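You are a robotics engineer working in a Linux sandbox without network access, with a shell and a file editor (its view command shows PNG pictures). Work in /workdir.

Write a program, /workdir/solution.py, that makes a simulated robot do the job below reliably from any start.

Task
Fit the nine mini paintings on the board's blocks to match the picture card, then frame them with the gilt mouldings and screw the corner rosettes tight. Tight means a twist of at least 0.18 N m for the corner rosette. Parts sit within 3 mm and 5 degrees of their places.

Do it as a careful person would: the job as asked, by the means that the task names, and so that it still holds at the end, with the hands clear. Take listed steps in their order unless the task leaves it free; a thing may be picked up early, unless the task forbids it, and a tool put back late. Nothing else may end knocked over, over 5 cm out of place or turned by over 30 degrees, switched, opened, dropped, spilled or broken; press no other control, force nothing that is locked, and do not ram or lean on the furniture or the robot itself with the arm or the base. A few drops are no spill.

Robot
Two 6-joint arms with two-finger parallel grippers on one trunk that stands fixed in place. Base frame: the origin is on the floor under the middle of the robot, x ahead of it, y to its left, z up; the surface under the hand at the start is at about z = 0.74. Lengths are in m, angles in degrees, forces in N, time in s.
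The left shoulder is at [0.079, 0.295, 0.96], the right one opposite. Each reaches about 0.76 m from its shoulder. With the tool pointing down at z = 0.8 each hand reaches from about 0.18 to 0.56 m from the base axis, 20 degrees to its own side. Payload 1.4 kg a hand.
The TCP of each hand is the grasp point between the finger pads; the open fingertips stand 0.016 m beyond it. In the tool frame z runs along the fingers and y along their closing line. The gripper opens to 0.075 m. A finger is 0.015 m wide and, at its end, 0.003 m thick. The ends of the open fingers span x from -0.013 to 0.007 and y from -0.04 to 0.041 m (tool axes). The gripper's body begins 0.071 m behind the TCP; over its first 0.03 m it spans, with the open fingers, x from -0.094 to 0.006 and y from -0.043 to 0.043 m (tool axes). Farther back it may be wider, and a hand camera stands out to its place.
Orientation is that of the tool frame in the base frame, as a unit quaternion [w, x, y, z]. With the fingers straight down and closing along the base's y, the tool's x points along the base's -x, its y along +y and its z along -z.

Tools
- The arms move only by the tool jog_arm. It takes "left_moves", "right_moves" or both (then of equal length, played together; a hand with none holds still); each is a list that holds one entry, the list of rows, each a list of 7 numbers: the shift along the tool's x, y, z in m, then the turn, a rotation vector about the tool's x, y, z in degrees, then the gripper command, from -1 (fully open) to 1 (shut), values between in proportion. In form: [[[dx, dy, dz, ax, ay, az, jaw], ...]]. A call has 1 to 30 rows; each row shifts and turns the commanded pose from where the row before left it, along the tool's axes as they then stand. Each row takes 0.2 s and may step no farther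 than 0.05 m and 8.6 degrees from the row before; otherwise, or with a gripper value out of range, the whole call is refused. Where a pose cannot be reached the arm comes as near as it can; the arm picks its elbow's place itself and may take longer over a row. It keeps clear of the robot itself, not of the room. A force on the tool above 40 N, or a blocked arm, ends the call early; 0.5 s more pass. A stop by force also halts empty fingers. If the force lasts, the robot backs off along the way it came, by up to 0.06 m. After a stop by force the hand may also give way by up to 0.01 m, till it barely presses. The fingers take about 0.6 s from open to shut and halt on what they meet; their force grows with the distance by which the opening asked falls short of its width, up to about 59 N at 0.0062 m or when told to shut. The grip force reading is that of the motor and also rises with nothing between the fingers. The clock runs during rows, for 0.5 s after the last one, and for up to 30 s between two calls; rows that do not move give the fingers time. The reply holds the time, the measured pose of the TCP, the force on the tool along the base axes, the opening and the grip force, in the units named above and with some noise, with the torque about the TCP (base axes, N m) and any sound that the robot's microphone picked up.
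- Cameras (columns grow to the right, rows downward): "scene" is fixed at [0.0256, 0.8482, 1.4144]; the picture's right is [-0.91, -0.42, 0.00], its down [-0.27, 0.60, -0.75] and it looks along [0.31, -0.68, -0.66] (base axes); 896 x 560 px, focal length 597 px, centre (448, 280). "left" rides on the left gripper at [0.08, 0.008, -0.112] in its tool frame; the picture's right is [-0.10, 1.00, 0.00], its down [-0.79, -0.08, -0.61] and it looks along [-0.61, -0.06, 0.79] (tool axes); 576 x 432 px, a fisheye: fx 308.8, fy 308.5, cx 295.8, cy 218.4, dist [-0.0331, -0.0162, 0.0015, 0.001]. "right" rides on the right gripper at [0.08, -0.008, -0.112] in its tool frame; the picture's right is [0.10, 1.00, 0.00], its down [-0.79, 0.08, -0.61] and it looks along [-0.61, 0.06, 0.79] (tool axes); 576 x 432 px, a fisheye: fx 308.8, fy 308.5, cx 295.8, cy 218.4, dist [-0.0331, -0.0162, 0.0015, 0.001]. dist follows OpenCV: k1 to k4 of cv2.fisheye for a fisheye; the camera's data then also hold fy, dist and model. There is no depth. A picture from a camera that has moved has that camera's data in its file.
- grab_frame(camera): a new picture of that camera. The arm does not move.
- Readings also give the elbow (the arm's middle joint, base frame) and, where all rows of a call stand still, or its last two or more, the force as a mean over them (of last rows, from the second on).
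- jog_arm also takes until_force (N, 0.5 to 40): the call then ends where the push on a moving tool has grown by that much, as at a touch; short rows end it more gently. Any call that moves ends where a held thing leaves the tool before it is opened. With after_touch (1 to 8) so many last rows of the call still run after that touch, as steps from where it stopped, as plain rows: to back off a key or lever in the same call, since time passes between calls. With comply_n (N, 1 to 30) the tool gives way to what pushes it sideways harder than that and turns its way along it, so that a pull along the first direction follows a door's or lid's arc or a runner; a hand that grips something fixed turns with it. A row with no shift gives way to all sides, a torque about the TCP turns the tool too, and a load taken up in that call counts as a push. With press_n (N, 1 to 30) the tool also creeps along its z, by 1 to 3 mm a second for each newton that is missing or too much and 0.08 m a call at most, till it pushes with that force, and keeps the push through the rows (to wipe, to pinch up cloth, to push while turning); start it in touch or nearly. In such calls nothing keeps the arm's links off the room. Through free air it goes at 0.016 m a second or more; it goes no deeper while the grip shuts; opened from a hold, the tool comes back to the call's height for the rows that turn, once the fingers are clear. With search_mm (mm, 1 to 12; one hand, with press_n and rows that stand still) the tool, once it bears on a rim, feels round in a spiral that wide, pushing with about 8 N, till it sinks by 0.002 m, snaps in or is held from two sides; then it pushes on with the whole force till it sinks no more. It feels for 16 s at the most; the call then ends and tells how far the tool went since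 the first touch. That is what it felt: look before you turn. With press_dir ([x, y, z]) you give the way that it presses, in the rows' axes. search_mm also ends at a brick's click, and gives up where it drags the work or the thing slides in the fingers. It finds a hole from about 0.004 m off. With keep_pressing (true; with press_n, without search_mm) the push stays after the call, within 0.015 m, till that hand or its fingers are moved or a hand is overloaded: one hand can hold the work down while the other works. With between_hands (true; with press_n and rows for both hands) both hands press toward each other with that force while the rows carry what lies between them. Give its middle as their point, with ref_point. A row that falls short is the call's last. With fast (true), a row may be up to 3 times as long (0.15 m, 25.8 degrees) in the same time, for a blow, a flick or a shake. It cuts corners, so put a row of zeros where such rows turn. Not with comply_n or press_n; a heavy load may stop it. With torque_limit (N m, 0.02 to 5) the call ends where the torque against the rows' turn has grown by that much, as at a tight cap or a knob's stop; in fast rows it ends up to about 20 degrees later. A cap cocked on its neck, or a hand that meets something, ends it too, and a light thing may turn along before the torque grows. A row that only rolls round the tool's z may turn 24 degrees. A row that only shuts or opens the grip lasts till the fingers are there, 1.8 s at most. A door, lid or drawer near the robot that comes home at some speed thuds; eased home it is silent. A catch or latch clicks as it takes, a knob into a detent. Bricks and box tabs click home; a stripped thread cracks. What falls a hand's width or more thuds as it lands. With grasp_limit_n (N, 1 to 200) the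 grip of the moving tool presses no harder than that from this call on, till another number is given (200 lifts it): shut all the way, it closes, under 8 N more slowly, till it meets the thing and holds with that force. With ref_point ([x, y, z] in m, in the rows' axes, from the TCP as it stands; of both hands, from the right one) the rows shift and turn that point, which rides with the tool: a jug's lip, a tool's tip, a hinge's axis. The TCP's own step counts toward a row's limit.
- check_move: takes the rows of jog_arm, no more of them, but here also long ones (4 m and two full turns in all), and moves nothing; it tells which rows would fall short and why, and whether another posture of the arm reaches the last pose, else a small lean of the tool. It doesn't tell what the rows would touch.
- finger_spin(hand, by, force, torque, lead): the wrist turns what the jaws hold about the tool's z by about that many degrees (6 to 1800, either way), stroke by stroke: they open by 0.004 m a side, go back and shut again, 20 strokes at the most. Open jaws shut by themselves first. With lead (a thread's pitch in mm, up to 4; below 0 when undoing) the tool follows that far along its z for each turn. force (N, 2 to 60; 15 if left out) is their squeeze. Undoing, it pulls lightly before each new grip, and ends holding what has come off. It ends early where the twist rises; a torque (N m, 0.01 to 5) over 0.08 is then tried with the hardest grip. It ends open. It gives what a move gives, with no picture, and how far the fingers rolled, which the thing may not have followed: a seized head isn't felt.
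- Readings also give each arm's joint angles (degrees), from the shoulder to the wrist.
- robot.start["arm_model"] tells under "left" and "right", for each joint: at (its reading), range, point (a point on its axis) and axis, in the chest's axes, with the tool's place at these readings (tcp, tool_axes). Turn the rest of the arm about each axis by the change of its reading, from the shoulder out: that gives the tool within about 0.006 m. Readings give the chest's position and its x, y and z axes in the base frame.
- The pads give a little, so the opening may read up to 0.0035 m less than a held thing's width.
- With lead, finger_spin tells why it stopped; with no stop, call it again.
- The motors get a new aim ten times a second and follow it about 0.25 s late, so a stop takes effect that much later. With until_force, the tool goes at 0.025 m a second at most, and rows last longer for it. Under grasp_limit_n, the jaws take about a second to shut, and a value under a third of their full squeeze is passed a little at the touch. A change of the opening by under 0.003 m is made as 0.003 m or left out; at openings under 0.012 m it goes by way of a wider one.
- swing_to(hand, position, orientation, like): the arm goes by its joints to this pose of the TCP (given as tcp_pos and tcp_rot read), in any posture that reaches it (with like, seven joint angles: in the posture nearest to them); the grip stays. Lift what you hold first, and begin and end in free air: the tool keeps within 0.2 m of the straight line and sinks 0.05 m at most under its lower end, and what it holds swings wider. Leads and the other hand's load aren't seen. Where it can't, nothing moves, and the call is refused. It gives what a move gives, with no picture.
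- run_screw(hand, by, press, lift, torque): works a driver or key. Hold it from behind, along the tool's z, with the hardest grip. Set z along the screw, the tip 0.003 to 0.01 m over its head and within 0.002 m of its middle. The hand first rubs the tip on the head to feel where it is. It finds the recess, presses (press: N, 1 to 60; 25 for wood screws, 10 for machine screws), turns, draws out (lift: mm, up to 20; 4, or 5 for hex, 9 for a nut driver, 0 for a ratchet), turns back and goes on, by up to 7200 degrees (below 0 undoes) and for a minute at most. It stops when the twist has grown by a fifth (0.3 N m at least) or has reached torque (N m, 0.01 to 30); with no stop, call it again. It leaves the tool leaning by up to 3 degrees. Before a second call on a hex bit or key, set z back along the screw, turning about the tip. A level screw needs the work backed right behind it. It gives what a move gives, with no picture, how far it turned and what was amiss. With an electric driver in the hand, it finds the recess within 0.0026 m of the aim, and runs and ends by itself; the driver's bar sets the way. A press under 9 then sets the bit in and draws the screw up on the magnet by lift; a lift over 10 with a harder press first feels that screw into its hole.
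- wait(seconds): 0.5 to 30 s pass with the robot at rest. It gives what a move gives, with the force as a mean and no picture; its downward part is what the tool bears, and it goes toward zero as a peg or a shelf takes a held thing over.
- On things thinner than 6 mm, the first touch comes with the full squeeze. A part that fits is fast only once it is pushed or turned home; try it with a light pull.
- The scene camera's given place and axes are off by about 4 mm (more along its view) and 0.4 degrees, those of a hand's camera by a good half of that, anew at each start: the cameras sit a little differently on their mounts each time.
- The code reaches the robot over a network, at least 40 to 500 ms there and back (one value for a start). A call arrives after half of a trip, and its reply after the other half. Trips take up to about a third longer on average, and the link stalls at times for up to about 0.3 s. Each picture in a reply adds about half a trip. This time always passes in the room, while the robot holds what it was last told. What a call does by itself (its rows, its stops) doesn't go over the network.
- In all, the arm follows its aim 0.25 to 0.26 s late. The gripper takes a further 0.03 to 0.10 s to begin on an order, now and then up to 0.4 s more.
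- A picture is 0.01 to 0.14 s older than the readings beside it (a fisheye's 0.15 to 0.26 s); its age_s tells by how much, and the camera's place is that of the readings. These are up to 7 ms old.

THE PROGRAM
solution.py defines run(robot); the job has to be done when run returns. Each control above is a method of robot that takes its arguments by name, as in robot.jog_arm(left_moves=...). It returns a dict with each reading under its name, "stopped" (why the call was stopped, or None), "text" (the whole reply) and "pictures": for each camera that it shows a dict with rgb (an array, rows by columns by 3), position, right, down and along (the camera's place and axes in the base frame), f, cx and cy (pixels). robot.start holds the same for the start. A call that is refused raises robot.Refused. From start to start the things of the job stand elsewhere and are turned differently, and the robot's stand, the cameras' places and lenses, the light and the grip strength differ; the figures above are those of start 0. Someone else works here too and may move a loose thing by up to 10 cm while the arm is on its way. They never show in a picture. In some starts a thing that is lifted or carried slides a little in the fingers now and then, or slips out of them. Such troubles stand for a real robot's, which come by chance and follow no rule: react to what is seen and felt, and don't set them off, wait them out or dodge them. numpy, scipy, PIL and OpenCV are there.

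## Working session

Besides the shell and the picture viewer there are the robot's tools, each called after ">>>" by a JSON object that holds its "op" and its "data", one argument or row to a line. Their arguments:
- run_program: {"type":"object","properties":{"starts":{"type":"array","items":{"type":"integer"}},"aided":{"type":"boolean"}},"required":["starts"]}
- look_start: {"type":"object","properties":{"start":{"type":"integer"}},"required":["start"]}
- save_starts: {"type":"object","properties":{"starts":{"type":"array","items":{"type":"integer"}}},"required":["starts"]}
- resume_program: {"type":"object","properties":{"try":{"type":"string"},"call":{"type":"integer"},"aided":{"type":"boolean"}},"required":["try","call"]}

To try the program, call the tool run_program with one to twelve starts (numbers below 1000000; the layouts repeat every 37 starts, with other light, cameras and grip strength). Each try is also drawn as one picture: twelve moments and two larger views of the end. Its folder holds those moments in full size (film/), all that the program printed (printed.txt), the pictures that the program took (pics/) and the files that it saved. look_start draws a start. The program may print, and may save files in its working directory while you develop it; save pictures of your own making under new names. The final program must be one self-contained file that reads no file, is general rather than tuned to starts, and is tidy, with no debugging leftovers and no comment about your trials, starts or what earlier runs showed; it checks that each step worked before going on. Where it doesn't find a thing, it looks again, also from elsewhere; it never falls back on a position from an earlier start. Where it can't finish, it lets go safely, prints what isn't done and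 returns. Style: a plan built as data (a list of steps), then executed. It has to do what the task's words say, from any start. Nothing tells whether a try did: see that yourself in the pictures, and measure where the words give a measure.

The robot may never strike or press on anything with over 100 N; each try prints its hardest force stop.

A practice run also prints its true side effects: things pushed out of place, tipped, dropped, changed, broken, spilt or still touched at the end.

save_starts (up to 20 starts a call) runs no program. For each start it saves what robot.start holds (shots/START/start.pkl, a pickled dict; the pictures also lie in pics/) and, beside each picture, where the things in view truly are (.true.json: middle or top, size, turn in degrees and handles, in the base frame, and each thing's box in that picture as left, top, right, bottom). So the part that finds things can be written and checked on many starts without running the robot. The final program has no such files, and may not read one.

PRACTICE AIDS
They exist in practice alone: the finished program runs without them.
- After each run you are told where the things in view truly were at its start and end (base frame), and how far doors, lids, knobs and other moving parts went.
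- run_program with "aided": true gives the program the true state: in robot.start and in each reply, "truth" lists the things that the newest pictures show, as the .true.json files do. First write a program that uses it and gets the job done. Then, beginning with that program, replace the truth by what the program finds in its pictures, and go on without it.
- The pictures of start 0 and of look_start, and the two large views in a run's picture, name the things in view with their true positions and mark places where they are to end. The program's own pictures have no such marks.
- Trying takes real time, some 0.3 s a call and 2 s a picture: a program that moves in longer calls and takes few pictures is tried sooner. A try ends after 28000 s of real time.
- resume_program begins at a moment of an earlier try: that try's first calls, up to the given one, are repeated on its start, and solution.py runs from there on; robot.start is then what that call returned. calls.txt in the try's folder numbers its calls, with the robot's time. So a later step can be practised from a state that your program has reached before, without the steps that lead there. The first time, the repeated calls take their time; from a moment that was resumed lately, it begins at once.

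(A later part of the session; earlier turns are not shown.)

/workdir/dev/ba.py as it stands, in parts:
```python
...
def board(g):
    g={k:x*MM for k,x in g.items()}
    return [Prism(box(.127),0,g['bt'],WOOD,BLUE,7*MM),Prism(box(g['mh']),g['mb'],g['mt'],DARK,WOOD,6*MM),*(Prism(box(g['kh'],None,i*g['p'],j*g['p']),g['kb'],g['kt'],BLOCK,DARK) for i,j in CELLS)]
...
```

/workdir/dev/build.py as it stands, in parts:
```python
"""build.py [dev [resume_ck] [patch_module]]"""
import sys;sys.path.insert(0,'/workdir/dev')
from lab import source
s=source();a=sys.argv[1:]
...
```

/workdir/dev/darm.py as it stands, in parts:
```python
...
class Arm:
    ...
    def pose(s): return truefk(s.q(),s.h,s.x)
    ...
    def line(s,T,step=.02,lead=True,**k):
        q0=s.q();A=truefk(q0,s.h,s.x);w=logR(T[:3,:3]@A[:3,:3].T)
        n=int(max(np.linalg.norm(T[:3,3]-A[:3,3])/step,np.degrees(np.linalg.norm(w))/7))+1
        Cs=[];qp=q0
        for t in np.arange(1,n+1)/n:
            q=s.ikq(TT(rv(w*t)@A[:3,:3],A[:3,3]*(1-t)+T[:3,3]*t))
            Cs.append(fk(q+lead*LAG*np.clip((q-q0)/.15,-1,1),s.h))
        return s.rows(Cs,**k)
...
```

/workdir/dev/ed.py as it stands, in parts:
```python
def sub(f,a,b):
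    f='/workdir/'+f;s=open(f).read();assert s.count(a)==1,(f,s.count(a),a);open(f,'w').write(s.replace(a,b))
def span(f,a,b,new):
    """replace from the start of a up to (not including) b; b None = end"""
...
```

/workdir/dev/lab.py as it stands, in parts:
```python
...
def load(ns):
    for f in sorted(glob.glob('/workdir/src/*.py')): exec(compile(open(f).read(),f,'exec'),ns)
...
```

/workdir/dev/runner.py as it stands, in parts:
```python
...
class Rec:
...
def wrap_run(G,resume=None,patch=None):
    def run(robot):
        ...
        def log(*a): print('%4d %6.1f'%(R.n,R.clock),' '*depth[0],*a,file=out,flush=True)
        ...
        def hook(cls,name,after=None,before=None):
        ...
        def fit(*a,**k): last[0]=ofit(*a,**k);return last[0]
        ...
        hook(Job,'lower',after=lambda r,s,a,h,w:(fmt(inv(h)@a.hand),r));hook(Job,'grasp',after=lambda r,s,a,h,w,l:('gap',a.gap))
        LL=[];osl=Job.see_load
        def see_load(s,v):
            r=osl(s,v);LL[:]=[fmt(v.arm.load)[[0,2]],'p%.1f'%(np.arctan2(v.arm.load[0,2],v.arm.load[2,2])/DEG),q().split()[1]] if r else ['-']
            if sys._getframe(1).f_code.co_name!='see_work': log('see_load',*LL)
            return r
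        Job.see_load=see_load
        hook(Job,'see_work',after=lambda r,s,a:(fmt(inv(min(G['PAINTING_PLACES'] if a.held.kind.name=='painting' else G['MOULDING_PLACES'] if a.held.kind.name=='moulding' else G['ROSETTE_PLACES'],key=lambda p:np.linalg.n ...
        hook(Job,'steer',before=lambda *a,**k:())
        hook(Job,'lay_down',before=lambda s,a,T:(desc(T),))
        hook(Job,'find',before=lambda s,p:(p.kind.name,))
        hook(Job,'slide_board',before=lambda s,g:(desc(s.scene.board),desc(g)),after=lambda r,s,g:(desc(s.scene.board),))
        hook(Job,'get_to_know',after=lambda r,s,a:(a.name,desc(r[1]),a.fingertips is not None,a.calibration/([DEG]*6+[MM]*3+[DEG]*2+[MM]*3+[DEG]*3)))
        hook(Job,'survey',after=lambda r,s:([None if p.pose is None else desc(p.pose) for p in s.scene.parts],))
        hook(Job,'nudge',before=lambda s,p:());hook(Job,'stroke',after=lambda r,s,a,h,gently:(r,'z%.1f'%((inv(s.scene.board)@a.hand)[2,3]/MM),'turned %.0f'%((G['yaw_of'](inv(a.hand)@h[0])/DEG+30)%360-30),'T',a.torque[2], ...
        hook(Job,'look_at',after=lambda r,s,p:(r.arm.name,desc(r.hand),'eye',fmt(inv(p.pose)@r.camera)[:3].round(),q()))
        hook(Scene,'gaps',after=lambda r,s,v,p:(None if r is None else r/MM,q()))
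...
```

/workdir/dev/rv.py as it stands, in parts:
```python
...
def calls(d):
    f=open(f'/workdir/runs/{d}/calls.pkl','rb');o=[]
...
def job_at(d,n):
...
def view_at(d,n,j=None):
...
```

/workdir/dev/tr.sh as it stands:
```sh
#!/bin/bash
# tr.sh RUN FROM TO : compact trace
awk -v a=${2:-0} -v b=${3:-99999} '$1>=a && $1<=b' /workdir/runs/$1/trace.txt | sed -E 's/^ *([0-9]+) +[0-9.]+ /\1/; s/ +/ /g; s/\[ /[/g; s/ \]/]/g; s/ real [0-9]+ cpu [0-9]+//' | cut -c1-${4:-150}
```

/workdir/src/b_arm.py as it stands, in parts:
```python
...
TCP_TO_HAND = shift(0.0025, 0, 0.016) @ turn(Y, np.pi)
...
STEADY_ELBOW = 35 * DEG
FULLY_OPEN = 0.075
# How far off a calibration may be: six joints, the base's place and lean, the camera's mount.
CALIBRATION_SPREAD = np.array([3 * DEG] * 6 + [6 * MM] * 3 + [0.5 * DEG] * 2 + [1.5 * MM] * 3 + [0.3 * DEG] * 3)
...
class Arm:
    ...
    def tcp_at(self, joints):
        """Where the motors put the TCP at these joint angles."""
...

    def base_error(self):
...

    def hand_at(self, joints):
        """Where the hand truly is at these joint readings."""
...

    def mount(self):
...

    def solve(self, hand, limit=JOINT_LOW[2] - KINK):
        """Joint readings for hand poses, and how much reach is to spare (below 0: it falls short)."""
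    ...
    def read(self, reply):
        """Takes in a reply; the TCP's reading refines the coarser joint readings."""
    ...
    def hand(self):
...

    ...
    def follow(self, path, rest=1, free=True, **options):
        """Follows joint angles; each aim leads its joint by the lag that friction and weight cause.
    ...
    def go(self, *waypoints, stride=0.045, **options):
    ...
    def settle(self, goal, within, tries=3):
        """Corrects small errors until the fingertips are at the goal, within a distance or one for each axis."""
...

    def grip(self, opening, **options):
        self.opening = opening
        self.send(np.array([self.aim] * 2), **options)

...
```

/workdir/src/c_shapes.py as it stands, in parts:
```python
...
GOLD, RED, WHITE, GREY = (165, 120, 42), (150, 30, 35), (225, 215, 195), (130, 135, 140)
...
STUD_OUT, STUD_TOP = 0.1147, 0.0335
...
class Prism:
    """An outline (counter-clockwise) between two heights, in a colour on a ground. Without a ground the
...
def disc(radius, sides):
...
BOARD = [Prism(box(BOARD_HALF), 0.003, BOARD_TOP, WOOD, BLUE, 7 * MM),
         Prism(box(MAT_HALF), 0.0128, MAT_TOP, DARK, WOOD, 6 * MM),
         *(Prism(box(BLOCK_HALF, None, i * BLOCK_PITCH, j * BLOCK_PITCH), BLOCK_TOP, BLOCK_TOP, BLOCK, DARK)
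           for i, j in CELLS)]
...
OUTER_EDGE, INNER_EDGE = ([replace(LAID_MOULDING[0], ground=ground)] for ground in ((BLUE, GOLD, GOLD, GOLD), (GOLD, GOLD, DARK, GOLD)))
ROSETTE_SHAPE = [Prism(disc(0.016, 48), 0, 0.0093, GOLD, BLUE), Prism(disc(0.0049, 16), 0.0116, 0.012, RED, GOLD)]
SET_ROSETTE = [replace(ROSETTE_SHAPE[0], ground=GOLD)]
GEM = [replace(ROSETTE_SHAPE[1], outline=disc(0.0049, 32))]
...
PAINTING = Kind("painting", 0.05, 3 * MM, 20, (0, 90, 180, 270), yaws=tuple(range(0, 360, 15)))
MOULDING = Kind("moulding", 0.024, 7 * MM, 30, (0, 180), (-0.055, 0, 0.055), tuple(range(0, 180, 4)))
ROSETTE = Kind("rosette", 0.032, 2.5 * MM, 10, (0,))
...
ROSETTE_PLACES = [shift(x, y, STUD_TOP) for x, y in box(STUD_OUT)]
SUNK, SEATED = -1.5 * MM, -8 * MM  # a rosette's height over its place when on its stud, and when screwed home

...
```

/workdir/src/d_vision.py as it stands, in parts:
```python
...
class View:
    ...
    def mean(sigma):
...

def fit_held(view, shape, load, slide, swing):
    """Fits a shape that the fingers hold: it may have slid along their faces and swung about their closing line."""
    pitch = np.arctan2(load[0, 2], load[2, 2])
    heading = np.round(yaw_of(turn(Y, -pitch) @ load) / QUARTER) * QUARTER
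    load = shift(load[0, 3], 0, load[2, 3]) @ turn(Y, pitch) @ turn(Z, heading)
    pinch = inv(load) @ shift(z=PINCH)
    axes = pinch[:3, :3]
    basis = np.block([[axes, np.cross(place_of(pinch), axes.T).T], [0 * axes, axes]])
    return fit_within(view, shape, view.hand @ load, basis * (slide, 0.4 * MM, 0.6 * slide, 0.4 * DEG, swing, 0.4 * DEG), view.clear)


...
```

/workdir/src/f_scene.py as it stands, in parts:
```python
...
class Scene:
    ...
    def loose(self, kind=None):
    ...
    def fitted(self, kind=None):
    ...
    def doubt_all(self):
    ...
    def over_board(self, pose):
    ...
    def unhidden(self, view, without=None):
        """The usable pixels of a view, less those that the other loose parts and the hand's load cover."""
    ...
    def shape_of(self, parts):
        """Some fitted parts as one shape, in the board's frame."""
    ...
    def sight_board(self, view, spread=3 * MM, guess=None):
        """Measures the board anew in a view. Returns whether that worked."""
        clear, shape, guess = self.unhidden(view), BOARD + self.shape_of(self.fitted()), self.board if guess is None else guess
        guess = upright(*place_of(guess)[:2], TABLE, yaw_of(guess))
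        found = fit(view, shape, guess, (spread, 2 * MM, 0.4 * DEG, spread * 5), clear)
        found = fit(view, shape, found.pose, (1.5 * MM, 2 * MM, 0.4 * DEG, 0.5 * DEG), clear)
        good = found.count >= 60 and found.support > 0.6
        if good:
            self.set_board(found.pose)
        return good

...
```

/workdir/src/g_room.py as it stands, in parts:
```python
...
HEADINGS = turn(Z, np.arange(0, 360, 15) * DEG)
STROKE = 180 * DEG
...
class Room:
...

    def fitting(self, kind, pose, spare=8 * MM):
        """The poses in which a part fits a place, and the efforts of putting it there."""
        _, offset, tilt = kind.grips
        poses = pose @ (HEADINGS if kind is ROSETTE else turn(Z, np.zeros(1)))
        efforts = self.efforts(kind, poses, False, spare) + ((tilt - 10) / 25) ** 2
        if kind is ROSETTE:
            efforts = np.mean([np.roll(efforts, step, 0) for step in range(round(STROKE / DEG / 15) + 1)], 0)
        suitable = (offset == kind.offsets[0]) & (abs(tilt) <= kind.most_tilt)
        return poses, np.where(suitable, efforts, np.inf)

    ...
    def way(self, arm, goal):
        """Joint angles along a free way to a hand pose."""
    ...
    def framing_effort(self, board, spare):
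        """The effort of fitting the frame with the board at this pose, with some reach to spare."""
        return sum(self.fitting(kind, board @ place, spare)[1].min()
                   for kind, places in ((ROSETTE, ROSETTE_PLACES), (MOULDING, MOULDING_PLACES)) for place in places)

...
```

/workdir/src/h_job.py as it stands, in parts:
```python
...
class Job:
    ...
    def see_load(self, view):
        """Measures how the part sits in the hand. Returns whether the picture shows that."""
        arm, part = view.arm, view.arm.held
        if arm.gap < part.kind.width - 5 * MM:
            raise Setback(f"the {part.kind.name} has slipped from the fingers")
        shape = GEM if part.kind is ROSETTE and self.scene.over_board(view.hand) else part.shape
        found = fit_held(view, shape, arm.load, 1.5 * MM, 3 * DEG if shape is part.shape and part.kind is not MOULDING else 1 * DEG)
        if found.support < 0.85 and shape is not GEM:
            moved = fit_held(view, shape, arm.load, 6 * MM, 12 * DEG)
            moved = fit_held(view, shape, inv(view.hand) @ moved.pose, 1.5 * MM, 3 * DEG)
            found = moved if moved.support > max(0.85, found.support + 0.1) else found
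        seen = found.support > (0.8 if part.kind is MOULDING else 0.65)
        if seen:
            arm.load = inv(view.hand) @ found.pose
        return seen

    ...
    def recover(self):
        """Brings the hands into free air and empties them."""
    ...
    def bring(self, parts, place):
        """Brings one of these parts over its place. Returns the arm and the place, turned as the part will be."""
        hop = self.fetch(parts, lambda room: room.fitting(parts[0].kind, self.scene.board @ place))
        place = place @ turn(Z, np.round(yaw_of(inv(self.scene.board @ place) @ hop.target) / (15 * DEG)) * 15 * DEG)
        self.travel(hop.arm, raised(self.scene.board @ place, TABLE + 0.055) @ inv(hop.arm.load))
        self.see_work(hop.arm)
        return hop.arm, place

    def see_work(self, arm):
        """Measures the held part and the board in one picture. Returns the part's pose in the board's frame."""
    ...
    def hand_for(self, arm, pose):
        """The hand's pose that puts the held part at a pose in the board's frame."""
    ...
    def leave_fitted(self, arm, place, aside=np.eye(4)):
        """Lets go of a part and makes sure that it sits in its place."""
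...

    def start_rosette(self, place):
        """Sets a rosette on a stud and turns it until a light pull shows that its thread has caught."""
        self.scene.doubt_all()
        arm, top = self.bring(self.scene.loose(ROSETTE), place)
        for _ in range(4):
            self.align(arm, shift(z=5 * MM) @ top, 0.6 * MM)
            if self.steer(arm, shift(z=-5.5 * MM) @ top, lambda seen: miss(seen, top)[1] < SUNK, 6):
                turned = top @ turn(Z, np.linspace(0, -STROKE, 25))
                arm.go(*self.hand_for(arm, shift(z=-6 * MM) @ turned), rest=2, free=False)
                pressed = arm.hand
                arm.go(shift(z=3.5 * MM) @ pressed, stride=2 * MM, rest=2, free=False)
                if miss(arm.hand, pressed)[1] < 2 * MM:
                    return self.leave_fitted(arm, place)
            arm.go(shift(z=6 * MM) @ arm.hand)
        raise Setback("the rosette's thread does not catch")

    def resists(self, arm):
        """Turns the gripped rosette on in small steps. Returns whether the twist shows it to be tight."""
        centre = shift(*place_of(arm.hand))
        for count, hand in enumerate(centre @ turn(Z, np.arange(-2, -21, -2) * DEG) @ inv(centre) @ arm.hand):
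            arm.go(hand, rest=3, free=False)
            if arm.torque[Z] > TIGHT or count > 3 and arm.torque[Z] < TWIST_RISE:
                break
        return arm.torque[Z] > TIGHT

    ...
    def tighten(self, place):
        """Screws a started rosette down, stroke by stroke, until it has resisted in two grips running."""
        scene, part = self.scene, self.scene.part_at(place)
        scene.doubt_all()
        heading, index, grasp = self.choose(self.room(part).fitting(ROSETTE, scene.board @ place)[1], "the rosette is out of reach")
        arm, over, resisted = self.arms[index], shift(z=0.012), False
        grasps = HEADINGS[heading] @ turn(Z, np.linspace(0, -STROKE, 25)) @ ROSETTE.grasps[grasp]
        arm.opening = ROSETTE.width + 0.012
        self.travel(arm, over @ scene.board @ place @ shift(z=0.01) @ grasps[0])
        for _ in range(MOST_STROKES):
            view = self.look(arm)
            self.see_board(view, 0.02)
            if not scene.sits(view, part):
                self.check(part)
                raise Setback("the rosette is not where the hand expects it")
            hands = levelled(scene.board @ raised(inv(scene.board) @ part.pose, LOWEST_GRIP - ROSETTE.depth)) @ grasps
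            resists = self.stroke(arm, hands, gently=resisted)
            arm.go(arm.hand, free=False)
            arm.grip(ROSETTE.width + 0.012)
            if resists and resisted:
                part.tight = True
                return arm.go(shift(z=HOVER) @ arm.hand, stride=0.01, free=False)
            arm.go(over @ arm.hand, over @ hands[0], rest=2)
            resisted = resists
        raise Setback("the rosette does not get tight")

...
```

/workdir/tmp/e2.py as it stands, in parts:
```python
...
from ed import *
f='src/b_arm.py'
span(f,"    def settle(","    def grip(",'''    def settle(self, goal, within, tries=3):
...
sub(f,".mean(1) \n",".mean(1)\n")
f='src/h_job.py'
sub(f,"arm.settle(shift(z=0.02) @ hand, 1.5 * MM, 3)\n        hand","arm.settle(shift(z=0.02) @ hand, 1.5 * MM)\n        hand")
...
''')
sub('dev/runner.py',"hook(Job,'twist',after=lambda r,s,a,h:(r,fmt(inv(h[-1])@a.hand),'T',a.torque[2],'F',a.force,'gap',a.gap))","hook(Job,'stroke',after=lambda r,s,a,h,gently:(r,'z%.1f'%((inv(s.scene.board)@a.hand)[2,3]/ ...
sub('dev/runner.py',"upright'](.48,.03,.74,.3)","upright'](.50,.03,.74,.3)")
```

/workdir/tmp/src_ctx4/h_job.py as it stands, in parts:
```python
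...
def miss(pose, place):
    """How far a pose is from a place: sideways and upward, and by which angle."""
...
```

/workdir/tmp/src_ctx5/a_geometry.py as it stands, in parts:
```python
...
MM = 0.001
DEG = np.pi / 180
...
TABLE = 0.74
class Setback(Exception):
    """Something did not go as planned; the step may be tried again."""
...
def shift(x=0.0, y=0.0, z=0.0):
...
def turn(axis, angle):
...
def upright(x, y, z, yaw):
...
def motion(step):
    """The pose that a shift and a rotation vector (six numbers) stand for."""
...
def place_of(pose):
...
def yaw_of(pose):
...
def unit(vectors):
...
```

```bash
cd /workdir; cp -r src tmp/src_ctx6; cat dev/ed.py; cat > tmp/e1.py <<'EOF'
import sys; sys.path.insert(0,'/workdir/dev')
from ed import *
sub('src/b_arm.py','''    def grip(self, opening, **options):''','''    def trim(self, goal, **options):
        """Brings the fingertips to a place close by with the shoulder and the wrist alone: that is the finest way."""
        ways = np.eye(6)[[1, 3, 4]]
        slopes = (place_of(self.hand_at(self.joints + 1e-5 * ways)) - place_of(self.hand)) / 1e-5
        self.follow([self.joints + (place_of(goal) - place_of(self.hand)) @ inv(slopes) @ ways], **options)

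    def grip(self, opening, **options):''')
sub('src/c_shapes.py','Prism(disc(0.0049, 16), 0.0116, 0.012, RED, GOLD)','Prism(disc(0.0049, 16), 0.0122, 0.0126, RED, GOLD)')
sub('src/c_shapes.py','SUNK, SEATED = -1.5 * MM, -8 * MM','SUNK, SEATED = -2 * MM, -8 * MM')
sub('src/d_vision.py','def fit_held(view, shape, load, slide, swing):\n    """Fits a shape that the fingers hold: it may have slid along their faces and swung about their closing line."""',
 'def fit_held(view, shape, load, slide, sink, swing):\n    """Fits a shape that the fingers hold: it may have slid and sunk between them, and swung about their closing line."""')
sub('src/d_vision.py','(slide, 0.4 * MM, 0.6 * slide, 0.4 * DEG, swing, 0.4 * DEG)','(slide, 0.4 * MM, sink, 0.4 * DEG, swing, 0.4 * DEG)')
span('src/h_job.py','        shape = GEM if part.kind is ROSETTE','        seen = found.support >','''        if part.kind is ROSETTE and self.scene.over_board(view.hand):
            found = fit_held(view, GEM, arm.load, 1.5 * MM, 1e-5, 1e-4)
        else:
            found = fit_held(view, part.shape, arm.load, 1.5 * MM, 1 * MM, (1 if part.kind is MOULDING else 3) * DEG)
            if found.support < 0.85:
                moved = fit_held(view, part.shape, arm.load, 6 * MM, 3.5 * MM, 12 * DEG)
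                moved = fit_held(view, part.shape, inv(view.hand) @ moved.pose, 1.5 * MM, 1 * MM, 3 * DEG)
                found = moved if moved.support > max(0.85, found.support + 0.1) else found
''')
span('src/h_job.py','    def start_rosette(self, place):','    def resists(self, arm):','''    def touch(self, arm, pose):
        """Sets the held rosette down lightly at a pose. Returns how far above it the rosette is seen to stop."""
        arm.go(self.hand_for(arm, shift(z=9 * MM) @ pose), stride=5 * MM)
        for heights in ((6, 4), (3, 2, -1.5, -5)):
            for height in heights:
                arm.trim(self.hand_for(arm, shift(z=height * MM) @ pose), free=height > 1)
            seen = self.see_work(arm)
        arm.touched = seen
        return miss(seen, pose)[1]

    def start_rosette(self, place):
        """Feels for the top of a stud, tries the rosette on it until it sinks lower than that, and gives it a half turn."""
        self.scene.doubt_all()
        arm, top = self.bring(self.scene.loose(ROSETTE), place)
        sight = inv(arm.load)[:3, :3] @ (place_of(arm.mount()) - place_of(arm.load))
        error = self.touch(arm, top @ shift(0, 5 * MM))
        arm.load = arm.load @ shift(*-error * sight / sight[Z])
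        for aside in [(0, 0), *disc(1.6 * MM, 6)]:
            arm.go(shift(z=8 * MM) @ arm.hand, stride=4 * MM, free=False)
            if self.touch(arm, top @ shift(*aside)) < SUNK / 2:
                arm.go(*self.hand_for(arm, shift(z=-5 * MM) @ top @ turn(Z, np.linspace(0, -STROKE, 25))), rest=2, free=False)
                self.see_work(arm)
                return self.leave_fitted(arm, place)
        raise Setback("the rosette does not go onto its stud")

''')
sub('dev/runner.py',"        hook(Job,'steer',before=lambda *a,**k:())","""        hook(Job,'steer',before=lambda *a,**k:());hook(Job,'touch',before=lambda *a,**k:())
        if G.get('LOGTRIM',1): hook(Arm,'trim',after=lambda r,s,g,**k:(fmt(inv(g)@s.hand)[:3],'Fz',s.force[2]))""")
EOF
python tmp/e1.py; sed -i '/arm.touched = seen/d' src/h_job.py; python dev/build.py dev /workdir/runs/022_start9/ck/625.pkl; sed -n '/def see_load/,/def let_go/p' src/h_job.py
```

```text
def sub(f,a,b):
    f='/workdir/'+f;s=open(f).read();assert s.count(a)==1,(f,s.count(a),a);open(f,'w').write(s.replace(a,b))
def span(f,a,b,new):
    """replace from the start of a up to (not including) b; b None = end"""
    f='/workdir/'+f;s=open(f).read();assert s.count(a)==1,(f,s.count(a),a);i=s.index(a);j=len(s) if b is None else s.index(b,i+1);open(f,'w').write(s[:i]+new+s[j:])
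1860 lines
    def see_load(self, view):
        """Measures how the part sits in the hand. Returns whether the picture shows that."""
        arm, part = view.arm, view.arm.held
        if arm.gap < part.kind.width - 5 * MM:
            raise Setback(f"the {part.kind.name} has slipped from the fingers")
        if part.kind is ROSETTE and self.scene.over_board(view.hand):
            found = fit_held(view, GEM, arm.load, 1.5 * MM, 1e-5, 1e-4)
        else:
            found = fit_held(view, part.shape, arm.load, 1.5 * MM, 1 * MM, (1 if part.kind is MOULDING else 3) * DEG)
            if found.support < 0.85:
                moved = fit_held(view, part.shape, arm.load, 6 * MM, 3.5 * MM, 12 * DEG)
                moved = fit_held(view, part.shape, inv(view.hand) @ moved.pose, 1.5 * MM, 1 * MM, 3 * DEG)
                found = moved if moved.support > max(0.85, found.support + 0.1) else found
        seen = found.support > (0.8 if part.kind is MOULDING else 0.65)
        if seen:
            arm.load = inv(view.hand) @ found.pose
        return seen

    def let_go(self, arm, aside=np.eye(4)):
```

>>> {"op": "resume_program", "data": {
  "try": "runs/022_start9",
  "call": 625,
  "aided": true
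}}

```text
start 9: the program ran to its end; ended at 1368 s after 440 calls; force stops 0; side effects: none; picture: runs/027_start9/film.png
truly, at the start (base frame, m): mounting board middle [0.449, -0.011, 0.757], turned -91.0 degrees; mini painting middle [0.576, 0.299, 0.746], turned -34.0 degrees; mini painting middle [0.382, 0.293, 0.746], turned 3.0 degrees; mini painting middle [0.438, 0.479, 0.746], turned -87.0 degrees; mini painting middle [0.661, 0.288, 0.746], turned 3.0 degrees; mini painting middle [0.481, 0.346, 0.746], turned -46.0 degrees; mini painting middle [0.647, 0.014, 0.746], turned 53.0 degrees; mini painting middle [0.65, 0.412, 0.746], turned 102.0 degrees; mini painting middle [0.527, 0.186, 0.746], turned 73.0 degrees; mini painting middle [0.614, 0.179, 0.746], turned -19.0 degrees; gilt moulding middle [0.503, -0.201, 0.747], turned 0.0 degrees; gilt moulding middle [0.468, -0.254, 0.747], turned 178.0 degrees; gilt moulding middle [0.515, -0.308, 0.747], turned 177.0 degrees; gilt moulding middle [0.469, -0.362, 0.747], turned 1.0 degrees; corner rosette middle [0.365, -0.459, 0.746], turned -125.0 degrees; corner rosette middle [0.469, -0.43, 0.746], turned 6.0 degrees
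truly, at the end (base frame, m): mounting board middle [0.408, -0.021, 0.757], turned -89.0 degrees; mini painting middle [0.472, 0.046, 0.762], turned -89.0 degrees; mini painting middle [0.474, -0.02, 0.762], turned -89.0 degrees; mini painting middle [0.475, -0.086, 0.762], turned -89.0 degrees; mini painting middle [0.407, 0.045, 0.762], turned -89.0 degrees; mini painting middle [0.408, -0.021, 0.762], turned -89.0 degrees; mini painting middle [0.409, -0.087, 0.762], turned -89.0 degrees; mini painting middle [0.341, 0.044, 0.762], turned -89.0 degrees; mini painting middle [0.342, -0.022, 0.762], turned -89.0 degrees; mini painting middle [0.344, -0.088, 0.762], turned -89.0 degrees; gilt moulding middle [0.411, -0.137, 0.759], turned 2.0 degrees; gilt moulding middle [0.288, -0.023, 0.759], turned -87.0 degrees; gilt moulding middle [0.406, 0.096, 0.759], turned -178.0 degrees; gilt moulding middle [0.524, -0.018, 0.759], turned 91.0 degrees; corner rosette middle [0.295, -0.138, 0.778], turned 151.0 degrees; corner rosette middle [0.525, -0.134, 0.778], turned -57.0 degrees
start rosette 2: the board is not where it was
start rosette 2: the board is not where it was
start rosette 2: the board is not where it was
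start rosette 2: the board is not where it was
start rosette 2: the board is not where it was
start rosette 2: the board is not where it was
start rosette 2: the board is not where it was
start rosette 2: the board is not where it was
Not done: start rosette 2; check moulding 1; check moulding 2; check moulding 3; check moulding 4; tighten rosette 1; tighten rosette 2; tighten rosette 3; tighten rosette 4; slide the board back; check painting 1; check painting 2; check painting 3; check painting 4; check painting 5; check painting 6; check painting 7; check painting 8; check painting 9; check rosette 1; check rosette 2; check rosette 3; check rosette 4
```

```bash
cd /workdir; dev/tr.sh 027_start9 655 740 150
```

```text
655 sight rosette OK [0.6 -0. -0.2 -0. -0.3 0.] n62 s0.97
656 lower [-0.6 0.3 0.3 -0.1 -0. 0.] True
657 grasp gap 0.0304
659 see_load [0.6 -2.3] p9.5 s0.98
661 see_work [0.8 1.8 20.4 0.8 0.8 45.3] B [396.3 -21.1 1.] n181 s0.82 F [-1.4 1.2 -0.2] L [0.6 -2.3] p9.5 s1.00
661 touch
663 trim [-0.7 1.9 -0.4] Fz -0.9
664 trim [0.7 -2.5 -0.4] Fz -0.9
665 see_work [-1.5 2.3 3.5 -1.2 -0.9 45.] B [396.4 -21.3 1.1] n208 s0.84 F [0.9 -0.2 -0.9] L [0.6 -2.3] p9.5 s1.00
666 trim [-0.6 1.1 -0.1] Fz -0.5
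667 trim [0.8 -0.7 0.6] Fz -0.8
668 trim [0.9 -1.7 2.7] Fz 0.4
669 trim [0.5 -0.5 3.1] Fz 0.8
670 see_work [-3.2 2.5 -1.8 -0.8 -0.5 44.7] B [396.1 -20.5 1.2] n205 s0.80 F [-1.9 1. 0.8] L [0.6 -2.3] p9.5 s1.00
671 touch
673 trim [0.6 -1.6 2.6] Fz -0.4
674 trim [-1.3 1.7 -1.4] Fz 0.0
675 see_work [-2.1 0.6 2. 0.6 0.7 45.] B [396.5 -20.8 1.1] n191 s0.81 F [-0.7 0.2 0.] L [-0.7 -0.3] p9.5 s1.00
676 trim [-0.2 1.1 -0.2] Fz -1.1
677 trim [-0.6 1.2 0.4] Fz -0.3
678 trim [-0.2 0.2 0.4] Fz 0.0
679 trim [0.4 0.1 3.5] Fz 1.9
680 see_work [2. -0.5 -6.2 0.6 1.3 44.6] B [396.2 -20.7 1.5] n179 s0.79 F [-2.6 1.6 1.9] L [-0.2 -0.3] p9.5 s1.00
682 see_work [1.1 0.8 -0.5 2. -0.7 -134.3] B [397.4 -19.8 1.2] n221 s0.85 F [2.4 -1.1 -0.2] L [-0.4 -0.3] p9.5 s0.94
687 sits True [-0.1 -0.1 -2.5 0. 0. 0.] n32 s1.00 B [397.8 -19.6 740.3 1.2]
687 ===== start rosette 2
687 take right rosette 10 from (0.360 -0.460 0.742 h0 t10) to (0.280 0.093 0.777 h136 t10) final e0.0
690 sight rosette OK [-0.5 0.1 -0.2 0.2 -0.4 0.] n64 s1.00
694 sight rosette OK [0.2 -0.2 1. 0.2 -0.4 0.] n64 s1.00
695 lower [1.6 0.2 0.7 -0. -0.2 0.1] True
699 grasp gap 0.0308
701 see_load [-2.7 -3.] p9.7 s0.98
703 SETBACK Setback('the board is not where it was')
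703 ===== recover
710 see_load [-2.5 -3.] p9.7 s0.91
710 lay_down (0.485 -0.301 0.740 h55 t0)
712 see_load [-2.6 -3.2] p9.3 s0.98
714 lower [-0.6 0.6 2.1 0.1 -0.1 -0.2] True
718 ===== start rosette 3
718 take right rosette 10 from (0.484 -0.301 0.742 h55 t10) to (0.285 -0.136 0.776 h106 t10) final e0.0
720 sight rosette OK [0.5 -0.2 -1.2 0. -0.3 -0.] n63 s0.98
724 sight rosette OK [-0.1 -0.1 -0.1 -0. -0.4 0.] n64 s1.00
725 lower [0.6 -1. 1.3 -0.1 -0. -0.] True
729 grasp gap 0.0308
731 see_load [-1.5 -3.3] p9.3 s0.98
733 see_work [1.2 -0.9 22.6 0.6 -0.3 105.2] B [395.4 -19.6 0.9] n1013 s0.84 F [0.4 0.2 -0.6] L [-1.2 -3.3] p9.3 s0.91
733 touch
735 trim [-0.3 1.3 -0.5] Fz -0.4
736 trim [-1. 0.7 -0.6] Fz -0.6
737 see_work [-5.9 -1.9 3.4 -0.3 0.5 105.3] B [395.7 -19.3 0.9] n969 s0.86 F [0. -0.5 -0.6] L [-1.2 -3.3] p9.3 s1.00
738 trim [-0.5 -1.3 0.1] Fz 0.7
739 trim [-0.3 -0.5 0.7] Fz -0.3
740 trim [-1. 0.5 1.1] Fz 1.9
```

```bash
cd /workdir/dev; python rv.py 027_start9 670,680,703,737 2 1.2; cat > t30.py <<'EOF'
from rv import *
d=sys.argv[1];lo,hi=int(sys.argv[2]),int(sys.argv[3])
j=job_at(d,lo)
for n,name,k,r in calls(d):
    if name=='jog_arm' and lo<=n<=hi:
        a=j.arms['right_moves' in k];rows=np.array(k[a.name+'_moves'][0]);q0=a.motors.copy();a.read(r)
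        T=a.tcp_at(q0);
        for row in rows: T=T@motion(np.r_[row[:3],row[3:6]*DEG])
        q1=a.solve(a.base_error()@T@TCP_TO_HAND,limit=0)[0]+a.calibration[:6]
        print(n,len(rows),'daim',np.round((q1-q0)/DEG,2),'dq',np.round((a.motors-q0)/DEG,2),'z%.1f'%((a.hand[2,3]-TABLE)/MM))
EOF
python t30.py 027_start9 660 680 | sed -E 's/ +/ /g'
```

```text
660 8 daim [-18.4 -8.8 15.6 -8.2 -6.5 -1.3] dq [ 25.9 39.4 -62.5 36.8 -21.8 -106.8] z57.1
662 4 daim [-0.1 -3.3 7. -5.8 -0.1 0.2] dq [-0.1 -1.7 6.6 -5.7 -0.1 -0. ] z42.4
663 2 daim [ 0. 0.1 0. -0.4 0.2 -0.1] dq [-0. -0. 0.1 -0. 0. -0. ] z42.2
664 2 daim [ 0. 1.6 0. -0.5 -0. 0. ] dq [-0. 0.1 0.3 -1.5 0. 0.1] z40.6
666 2 daim [-0. 0.1 -0. 0.5 -0.5 -0. ] dq [ 0. -0. 0.1 0.6 -0. 0.2] z40.2
667 2 daim [-0. 0. -0. -0.6 -0.1 -0. ] dq [-0. 0.4 -0.6 -0.1 -0.2 -0.1] z39.2
668 2 daim [-0. 0.6 -0.1 -0.1 0.6 -0. ] dq [ 0.1 0.2 0. -0.3 0.3 0.2] z37.9
669 2 daim [ 0. 0.4 -0. -0.3 -0.3 0. ] dq [-0. 0.4 0. 0. -0. 0. ] z34.7
671 4 daim [ 0.1 -2.3 -1.6 1.9 0. 0.1] dq [-0.1 -0.4 -1.3 1.6 -0.1 -0. ] z42.2
672 2 daim [ 0.1 3.8 -4.8 3.3 -0.4 -0.5] dq [ 0.1 1.5 -4. 2.3 -0.1 -0.2] z48.5
673 2 daim [-0. 0.7 0.1 0.3 -0.1 0.1] dq [-0. 1.1 -0.8 0.9 -0. -0.1] z42.8
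674 2 daim [-0. 0.6 -0. -0. -0. 0. ] dq [ 0. 0.8 -0.1 0.3 0. -0. ] z36.6
676 2 daim [ 0. -1.3 0. -0.2 -0. -0. ] dq [-0.1 -0.1 -0.1 -0.1 -0.2 -0. ] z36.9
677 2 daim [-0. 1.5 -0. -0.3 0.4 -0. ] dq [-0.1 0.1 0.1 -0.1 0. -0.1] z36.8
678 2 daim [ 0. 0.4 0. -0.6 -0.3 0. ] dq [ 0.1 0.4 -0. -0.5 -0. 0. ] z33.3
679 2 daim [-0. 0.4 0. -0.3 -0.2 -0. ] dq [-0. 0.1 -0. -0.1 -0. 0. ] z32.9
```

View /workdir/tmp/a.png

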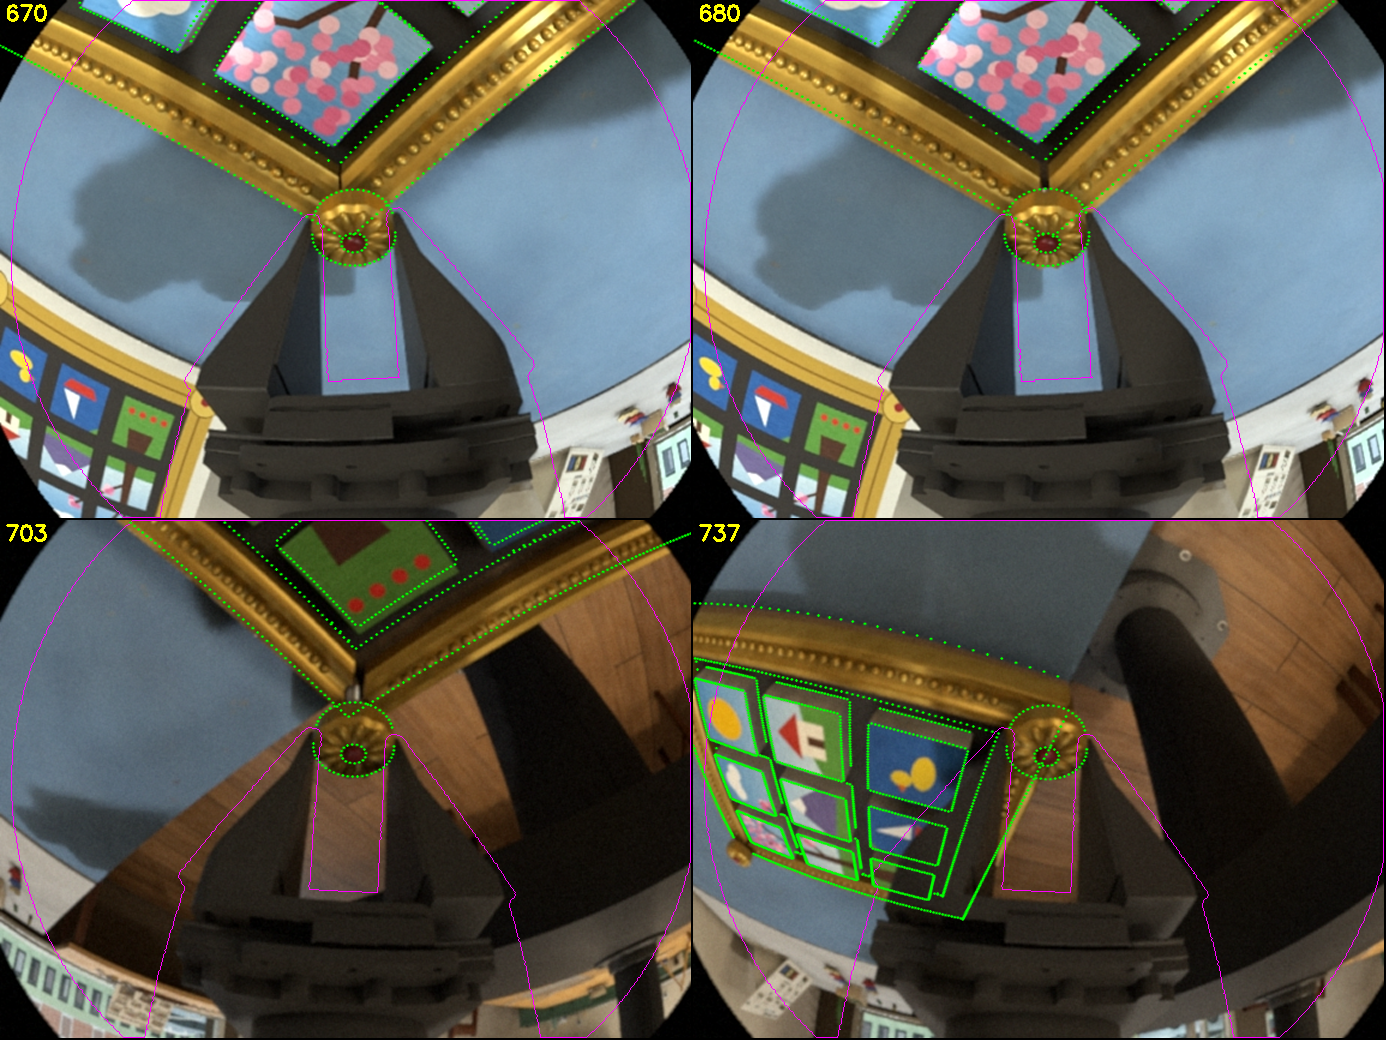

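```bash
cd /workdir; dev/tr.sh 027_start9 741 860 130 | grep -v "sight\|lower\|grasp\|see_load" | head -90; python dev/tm.py 027_start9 | tail -12
```

```text
741 trim [-0.5 0.5 4.4] Fz 5.1
742 see_work [-4.8 -2. -0.3 -0.8 0.6 105.2] B [395.1 -18.4 1.] n948 s0.85 F [-1.4 -0.9 5.1] L [-1.2 -3.3] p9.3 s1.00
743 touch
745 trim [0. 0.1 0.3] Fz 0.0
746 trim [-0.1 0.2 0.] Fz 0.6
747 see_work [-0.7 1.8 3.5 -0.3 0.6 105.2] B [395.7 -20. 0.8] n974 s0.87 F [0. -1.1 0.6] L [-1.5 -3.] p9.3 s1.00
748 trim [1.3 -0.1 0.2] Fz 0.4
749 trim [0.7 -0.7 0.6] Fz -0.4
750 trim [-0.4 0.3 -0.6] Fz 1.6
751 trim [0.2 0.3 2.8] Fz 2.9
752 see_work [-0.3 1.3 -2.1 -0.2 1.3 105.1] B [396.1 -21.7 0.6] n927 s0.85 F [-1.6 -0.3 2.9] L [-2. -3.] p9.3 s1.00
754 see_work [1. -1.9 -3. -0.6 -1.1 -75.7] B [392.8 -19.1 1.4] n551 s0.75 F [1.3 -0.5 2.2] L [-1.5 -3.] p9.3 s1.00
759 sits True [0.2 -0.3 -2.1 0. 0. -0.] n32 s1.00 B [393.9 -20.8 741.4 1.2]
759 ===== start rosette 4
759 take right rosette 16 from (0.465 -0.429 0.742 h0 t10) to (0.511 -0.133 0.777 h106 t11) final e0.0
775 see_work [-4.4 -1. 20.6 -0. -1.4 104.6] B [397.4 -21.8 1.3] n475 s0.68 F [-1.7 -1.4 0.] L [-0.6 -3.1] p9.3 s1.00
775 touch
777 trim [1. 0.4 -0.5] Fz -0.5
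778 trim [0.2 -1.3 -0.2] Fz -0.3
779 see_work [-5.7 -0.6 5.4 -0.5 0.1 105.1] B [398.7 -21.7 1.6] n439 s0.72 F [0.3 -0.6 -0.3] L [-0.7 -3.1] p9.3 s0.97
780 trim [0. -3. -1.1] Fz 0.1
781 trim [-0.8 1.6 -1.2] Fz -0.1
782 trim [-0.1 -1.4 1.6] Fz 0.3
783 trim [0.7 -1.3 4.7] Fz 2.0
784 see_work [-3.1 -1.2 -0.5 -1.3 0.3 105.1] B [396.2 -20.8 1.8] n420 s0.72 F [-2. -0.4 2.] L [-0.5 -3.1] p9.3 s1.00
785 touch
787 trim [0.5 -0.4 -0.2] Fz 0.8
788 trim [-0.2 0.6 -0.1] Fz -0.7
790 see_work [-1.6 0.2 2.1 -0.6 1.1 105.3] B [397.4 -21.6 1.5] n439 s0.71 F [-1.4 -0.2 0.3] L [-1.1 -2.5] p9.3 s1.00
791 trim [1.4 -2. 3.2] Fz -0.1
792 trim [-0.4 1.3 -1.1] Fz 0.2
793 trim [0. 1.3 1.7] Fz 2.5
794 trim [0.3 1. 5.1] Fz 5.6
796 see_work [-1.4 -1.4 0. -0.7 1.4 105.1] B [397.5 -21.5 1.7] n422 s0.71 F [-1.2 0.5 5.1] L [-1. -2.5] p9.3 s1.00
797 touch
799 trim [-0.4 -1. -0.6] Fz -0.5
800 trim [-0.4 1.5 -1.6] Fz -0.6
802 see_work [-1.9 1.5 0.3 0.4 0.6 105.] B [397.8 -21.9 1.5] n447 s0.71 F [-0.6 -0.3 0.4] L [-1.2 -2.5] p9.3 s1.00
803 trim [0.1 -1.5 0.3] Fz -0.2
804 trim [-0.1 0.1 0.9] Fz 0.1
805 trim [0.6 -0. 0.7] Fz 0.8
806 trim [1. 0.4 3.6] Fz 1.6
808 see_work [-2.2 0.2 -1.2 0.6 0.5 104.3] B [397.1 -21. 2.2] n453 s0.73 F [-2.6 -1.2 1.8] L [-0.1 -2.5] p9.3 s1.00
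810 see_work [-0.3 -1.4 -3.9 0.3 0.3 -74.] B [396.7 -18.4 1.4] n225 s0.70 F [2.5 0.8 1.] L [-0.1 -2.5] p9.3 s1.00
816 sits True [-0.9 -0.7 -3.7 0. -0. -0.] n32 s1.00 B [397.8 -19.9 741.5 1.4]
816 ===== start rosette 2
816 take right rosette 14 from (0.598 -0.407 0.742 h15 t30) to (0.533 -0.422 0.743 h-7 t30) stage e2.0
831 lay_down (0.531 -0.422 0.740 h-7 t0)
839 take right rosette 14 from (0.531 -0.422 0.745 h53 t10) to (0.280 0.093 0.778 h136 t10) final e0.0
855 SETBACK Setback('the board is not where it was')
855 ===== recover
742 [0.407, -0.02] -89.0 {'R2': (-4, -4, 40, -20, 1)}
747 [0.407, -0.02] -89.0 {'R2': (0, 1, 44, -20, 1)}
752 [0.407, -0.021] -89.0 {'M0': (-1, 1, 0, 0), 'R2': (0, 1, 38, -29, 0)}
754 [0.407, -0.021] -89.0 {'R2': (0, 1, 38, 151, 0)}
775 [0.407, -0.021] -89.0 {'R3': (-2, -5, 64, 112, 1)}
779 [0.407, -0.021] -89.0 {'R3': (-2, -3, 46, 113, 1)}
784 [0.407, -0.021] -89.0 {'R3': (-1, -3, 40, 113, 1)}
790 [0.407, -0.021] -89.0 {'R3': (1, -1, 42, 113, 1)}
796 [0.407, -0.021] -89.0 {'R3': (1, -2, 40, 113, 2)}
802 [0.407, -0.021] -89.0 {'R3': (1, 0, 41, 113, 1)}
808 [0.408, -0.021] -89.0 {'R3': (0, 0, 38, 123, 0)}
810 [0.408, -0.021] -89.0 {'R3': (0, 0, 38, -57, 0)}
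```

```bash
cd /workdir/dev; python t30.py 027_start9 735 810 | awk '{print $1,$NF}' | egrep "^(741|751|783|794|806)"; python tm.py 026_start9 | grep ", 38," | awk '{print $1}' | tr '\n' ' '; cat > t31.py <<'EOF'
from rv import *
for d,ns in (('027_start9',(680,682,752,754,808,810)),('026_start9',[int(x) for x in sys.argv[1].split(',')])):
  for n in ns:
    j,v=view_at(d,n);S=j.scene;a=v.arm;out=[]
    top=min(ROSETTE_PLACES,key=lambda p:norm((S.board@p-v.hand)[:2,3]))
    for shape,h,l in ((BOARD+S.shape_of(S.fitted()),2*MM,.4*DEG),(S.shape_of(S.fitted(PAINTING)),2*MM,.4*DEG),(S.shape_of(S.fitted(PAINTING)),.3*MM,.1*DEG),(S.shape_of(S.fitted(PAINTING)),.01*MM,.01*DEG)):
        g=upright(*place_of(S.board)[:2],TABLE,yaw_of(S.board));cl=S.unhidden(v)
        f=fit(v,shape,g,(3*MM,h,l,.015),cl);f=fit(v,shape,f.pose,(1.5*MM,h,l,.5*DEG),cl)
        gem=fit_held(v,GEM,a.load,1.5*MM,1e-5,1e-4).pose
        P=f.pose@top;eye=place_of(inv(P)@v.camera);p=place_of(inv(P)@gem);s=eye-p;p=p+s*(-2*MM-p[2])/s[2]
        e=(inv(v.hand)@P)[:3,:3]@np.r_[p[:2],0]
        out.append('%4.1f %4.1f z%4.1f n%d s%.2f'%(e[0]/MM,e[1]/MM,(P[2,3]-TABLE-STUD_TOP)/MM,f.count,f.support))
    print(n,' | '.join(out))
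EOF
python t31.py 675
```

```text
741 z34.3
751 z32.6
783 z36.1
794 z35.4
806 z34.0
711 718 747 801 829 879 910 934 964 1124 1145 1163 1181 680 -2.4 -1.6 z 5.0 n179 s0.79 |  0.9  0.0 z-0.3 n112 s0.98 |  0.6  0.0 z 0.0 n110 s0.96 |  0.6  0.0 z 0.0 n112 s0.97
682 -0.1  0.2 z-0.3 n219 s0.85 | -0.3  0.5 z-0.8 n127 s0.88 |  0.0  0.2 z-0.1 n123 s0.90 |  0.0  0.2 z 0.0 n121 s0.89
752  1.2 -0.0 z-2.0 n927 s0.85 |  1.0 -0.2 z-1.6 n843 s0.94 |  1.0 -0.5 z-1.0 n838 s0.94 |  1.0 -1.3 z 0.0 n818 s0.91
754  1.1  0.4 z-1.4 n551 s0.75 |  1.3  0.5 z-1.4 n474 s0.90 |  1.1  0.5 z-1.0 n474 s0.90 |  0.1  0.6 z-0.0 n444 s0.85
808  1.4  2.2 z-1.4 n456 s0.73 |  1.9  1.9 z-0.7 n405 s0.91 |  1.5  2.0 z 0.0 n413 s0.93 |  1.2  1.7 z-0.0 n388 s0.88
810 -0.3 -0.7 z 1.7 n225 s0.70 | -0.7 -1.1 z 2.6 n121 s0.72 | -0.1 -0.9 z 0.4 n118 s0.68 |  0.1 -0.8 z 0.0 n115 s0.66
675  0.7 -0.3 z 0.6 n187 s0.83 |  1.0 -0.3 z 0.1 n102 s0.97 |  0.8 -0.3 z 0.3 n103 s0.98 |  1.0 -0.3 z 0.0 n104 s0.99
```

```bash
cd /workdir; cat > tmp/e2.py <<'EOF'
import sys; sys.path.insert(0,'/workdir/dev')
from ed import *
span('src/b_arm.py','    def trim(self, goal','    def grip(self, opening','')
sub('dev/runner.py',"""
        if G.get('LOGTRIM',1): hook(Arm,'trim',after=lambda r,s,g,**k:(fmt(inv(g)@s.hand)[:3],'Fz',s.force[2]))""","")
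sub('dev/runner.py',"hook(Job,'touch',before=lambda *a,**k:())","hook(Job,'touch',after=lambda r,s,a,p:('%.1f'%(r/MM),'kin',fmt(inv(s.hand_for(a,p))@a.hand)[:3],'Fz',a.force[2]))")
span('src/f_scene.py','''        clear, shape, guess = self.unhidden(view), BOARD''','''        good = found.count >= 60''','''        guess = self.board if guess is None else guess
        guess, clear = upright(*place_of(guess)[:2], TABLE, yaw_of(guess)), self.unhidden(view)
        if self.fitted(MOULDING):
            shape, height, lean = self.shape_of(self.fitted(PAINTING)), 0.4 * MM, 0.12 * DEG
        else:
            shape, height, lean = BOARD + self.shape_of(self.fitted()), 2 * MM, 0.4 * DEG
        found = fit(view, shape, guess, (spread, height, lean, spread * 5), clear)
        found = fit(view, shape, found.pose, (1.5 * MM, height, lean, 0.5 * DEG), clear)
''')
sub('src/f_scene.py','"""Measures the board anew in a view. Returns whether that worked."""','"""Measures the board anew in a view; once it is framed, by its paintings alone. Returns whether that worked."""')
span('src/g_room.py','    def fitting(self, kind, pose, spare','        suitable =','''    def fitting(self, kind, board, place, spare=8 * MM):
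        """The poses in which a part fits a place on the board, and the efforts of putting it there.
        A rosette needs room for a stroke, which best begins with the camera facing the board."""
        _, offset, tilt = kind.grips
        poses = board @ place @ (HEADINGS if kind is ROSETTE else turn(Z, np.zeros(1)))
        efforts = self.efforts(kind, poses, False, spare) + ((tilt - 10) / 25) ** 2
        if kind is ROSETTE:
            efforts = np.mean([np.roll(efforts, step, 0) for step in range(round(STROKE / DEG / 15) + 1)], 0)
            efforts += 2.5 * np.maximum(HEADINGS[:, :2, X] @ unit(place_of(place)[:2]), 0)[:, None, None] ** 2
''')
sub('src/g_room.py','self.fitting(kind, board @ place, spare)','self.fitting(kind, board, place, spare)')
sub('src/h_job.py','room.fitting(parts[0].kind, self.scene.board @ place)','room.fitting(parts[0].kind, self.scene.board, place)')
sub('src/h_job.py','fitting(ROSETTE, scene.board @ place)','fitting(ROSETTE, scene.board, place)')
span('src/h_job.py','    def touch(self, arm, pose):','    def resists(self, arm):','''    def touch(self, arm, pose):
        """Sets the held rosette down lightly at a pose. Returns how far above the pose it stops."""
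        hover = shift(z=5.5 * MM) @ pose
        arm.go(shift(z=5 * MM) @ arm.hand, self.hand_for(arm, hover), stride=4 * MM)
        self.see_work(arm)
        arm.settle(self.hand_for(arm, hover), (1.2 * MM, 1.2 * MM, 3 * MM), 2)
        arm.go(self.hand_for(arm, shift(z=-5 * MM) @ pose), stride=3 * MM, rest=2, free=False)
        return (arm.hand @ arm.load)[2, 3] + FLEX * arm.force[Z] - TABLE - pose[2, 3]

    def start_rosette(self, place):
        """Feels for the top of a stud, tries the rosette on it until it sinks lower than that, and gives it a half turn."""
        self.scene.doubt_all()
        arm, top = self.bring(self.scene.loose(ROSETTE), place)
        sight = inv(arm.load)[:3, :3] @ (place_of(arm.mount()) - place_of(arm.load))
        error = np.mean([self.touch(arm, top @ shift(0, aside)) for aside in (-5 * MM, 5 * MM)])
        arm.load = arm.load @ shift(*-error * sight / sight[Z])
        for aside in [(0, 0), *disc(1.5 * MM, 6)] * 2:
            if self.touch(arm, top @ shift(*aside)) < 0.65 * SUNK:
                arm.go(*self.hand_for(arm, shift(z=-5 * MM) @ top @ turn(Z, np.linspace(0, -STROKE, 25))), rest=2, free=False)
                return self.leave_fitted(arm, place)
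        raise Setback("the rosette does not go onto its stud")

''')
sub('src/b_arm.py','FULLY_OPEN = 0.075','FULLY_OPEN = 0.075\nFLEX = 0.15 * MM  # how far the fingertips give for each newton, unseen by the motors')
EOF
python tmp/e2.py; cat > dev/p_peck.py <<'EOF'
def patch(G,job,R):
    g=G;np=G['np'];shift=G['shift'];MM=.001;S=job.scene;inv=np.linalg.inv;log=G['log']
    rng=np.random.default_rng(1)
    def run(R):
        part=S.parts[10]
        for k,place in enumerate([G['ROSETTE_PLACES'][i] for i in (3,2,0,1)]):
            arm,top=job.bring([part],place)
            log('CORNER',arm.name,G['fmt'](top))
            sight=inv(arm.load)[:3,:3]@(arm.mount()[:3,3]-arm.load[:3,3])
            def t(aside,tag):
                h=job.touch(arm,top@shift(*aside));kin=G['fmt'](inv(job.hand_for(arm,top))@arm.hand)[:2];F=arm.force[2];seen=job.see_work(arm)
                log('PECK',tag,'%.1f'%(h/MM),'F',F,'kin',kin,'seen',G['fmt'](inv(top)@seen)[:3]);return h
            e=np.mean([t((0,a),'ref') for a in(-5*MM,5*MM)])
            arm.load=arm.load@shift(*-e*sight/sight[2])
            for i in range(12): t(rng.normal(0,1.0*MM,2)*(i>1),'try')
            t((0,5*MM),'ref')
            job.recover()
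    G['plain_run']=run
EOF
python dev/build.py dev /workdir/runs/022_start9/ck/625.pkl p_peck
```

```text
1859 lines
```

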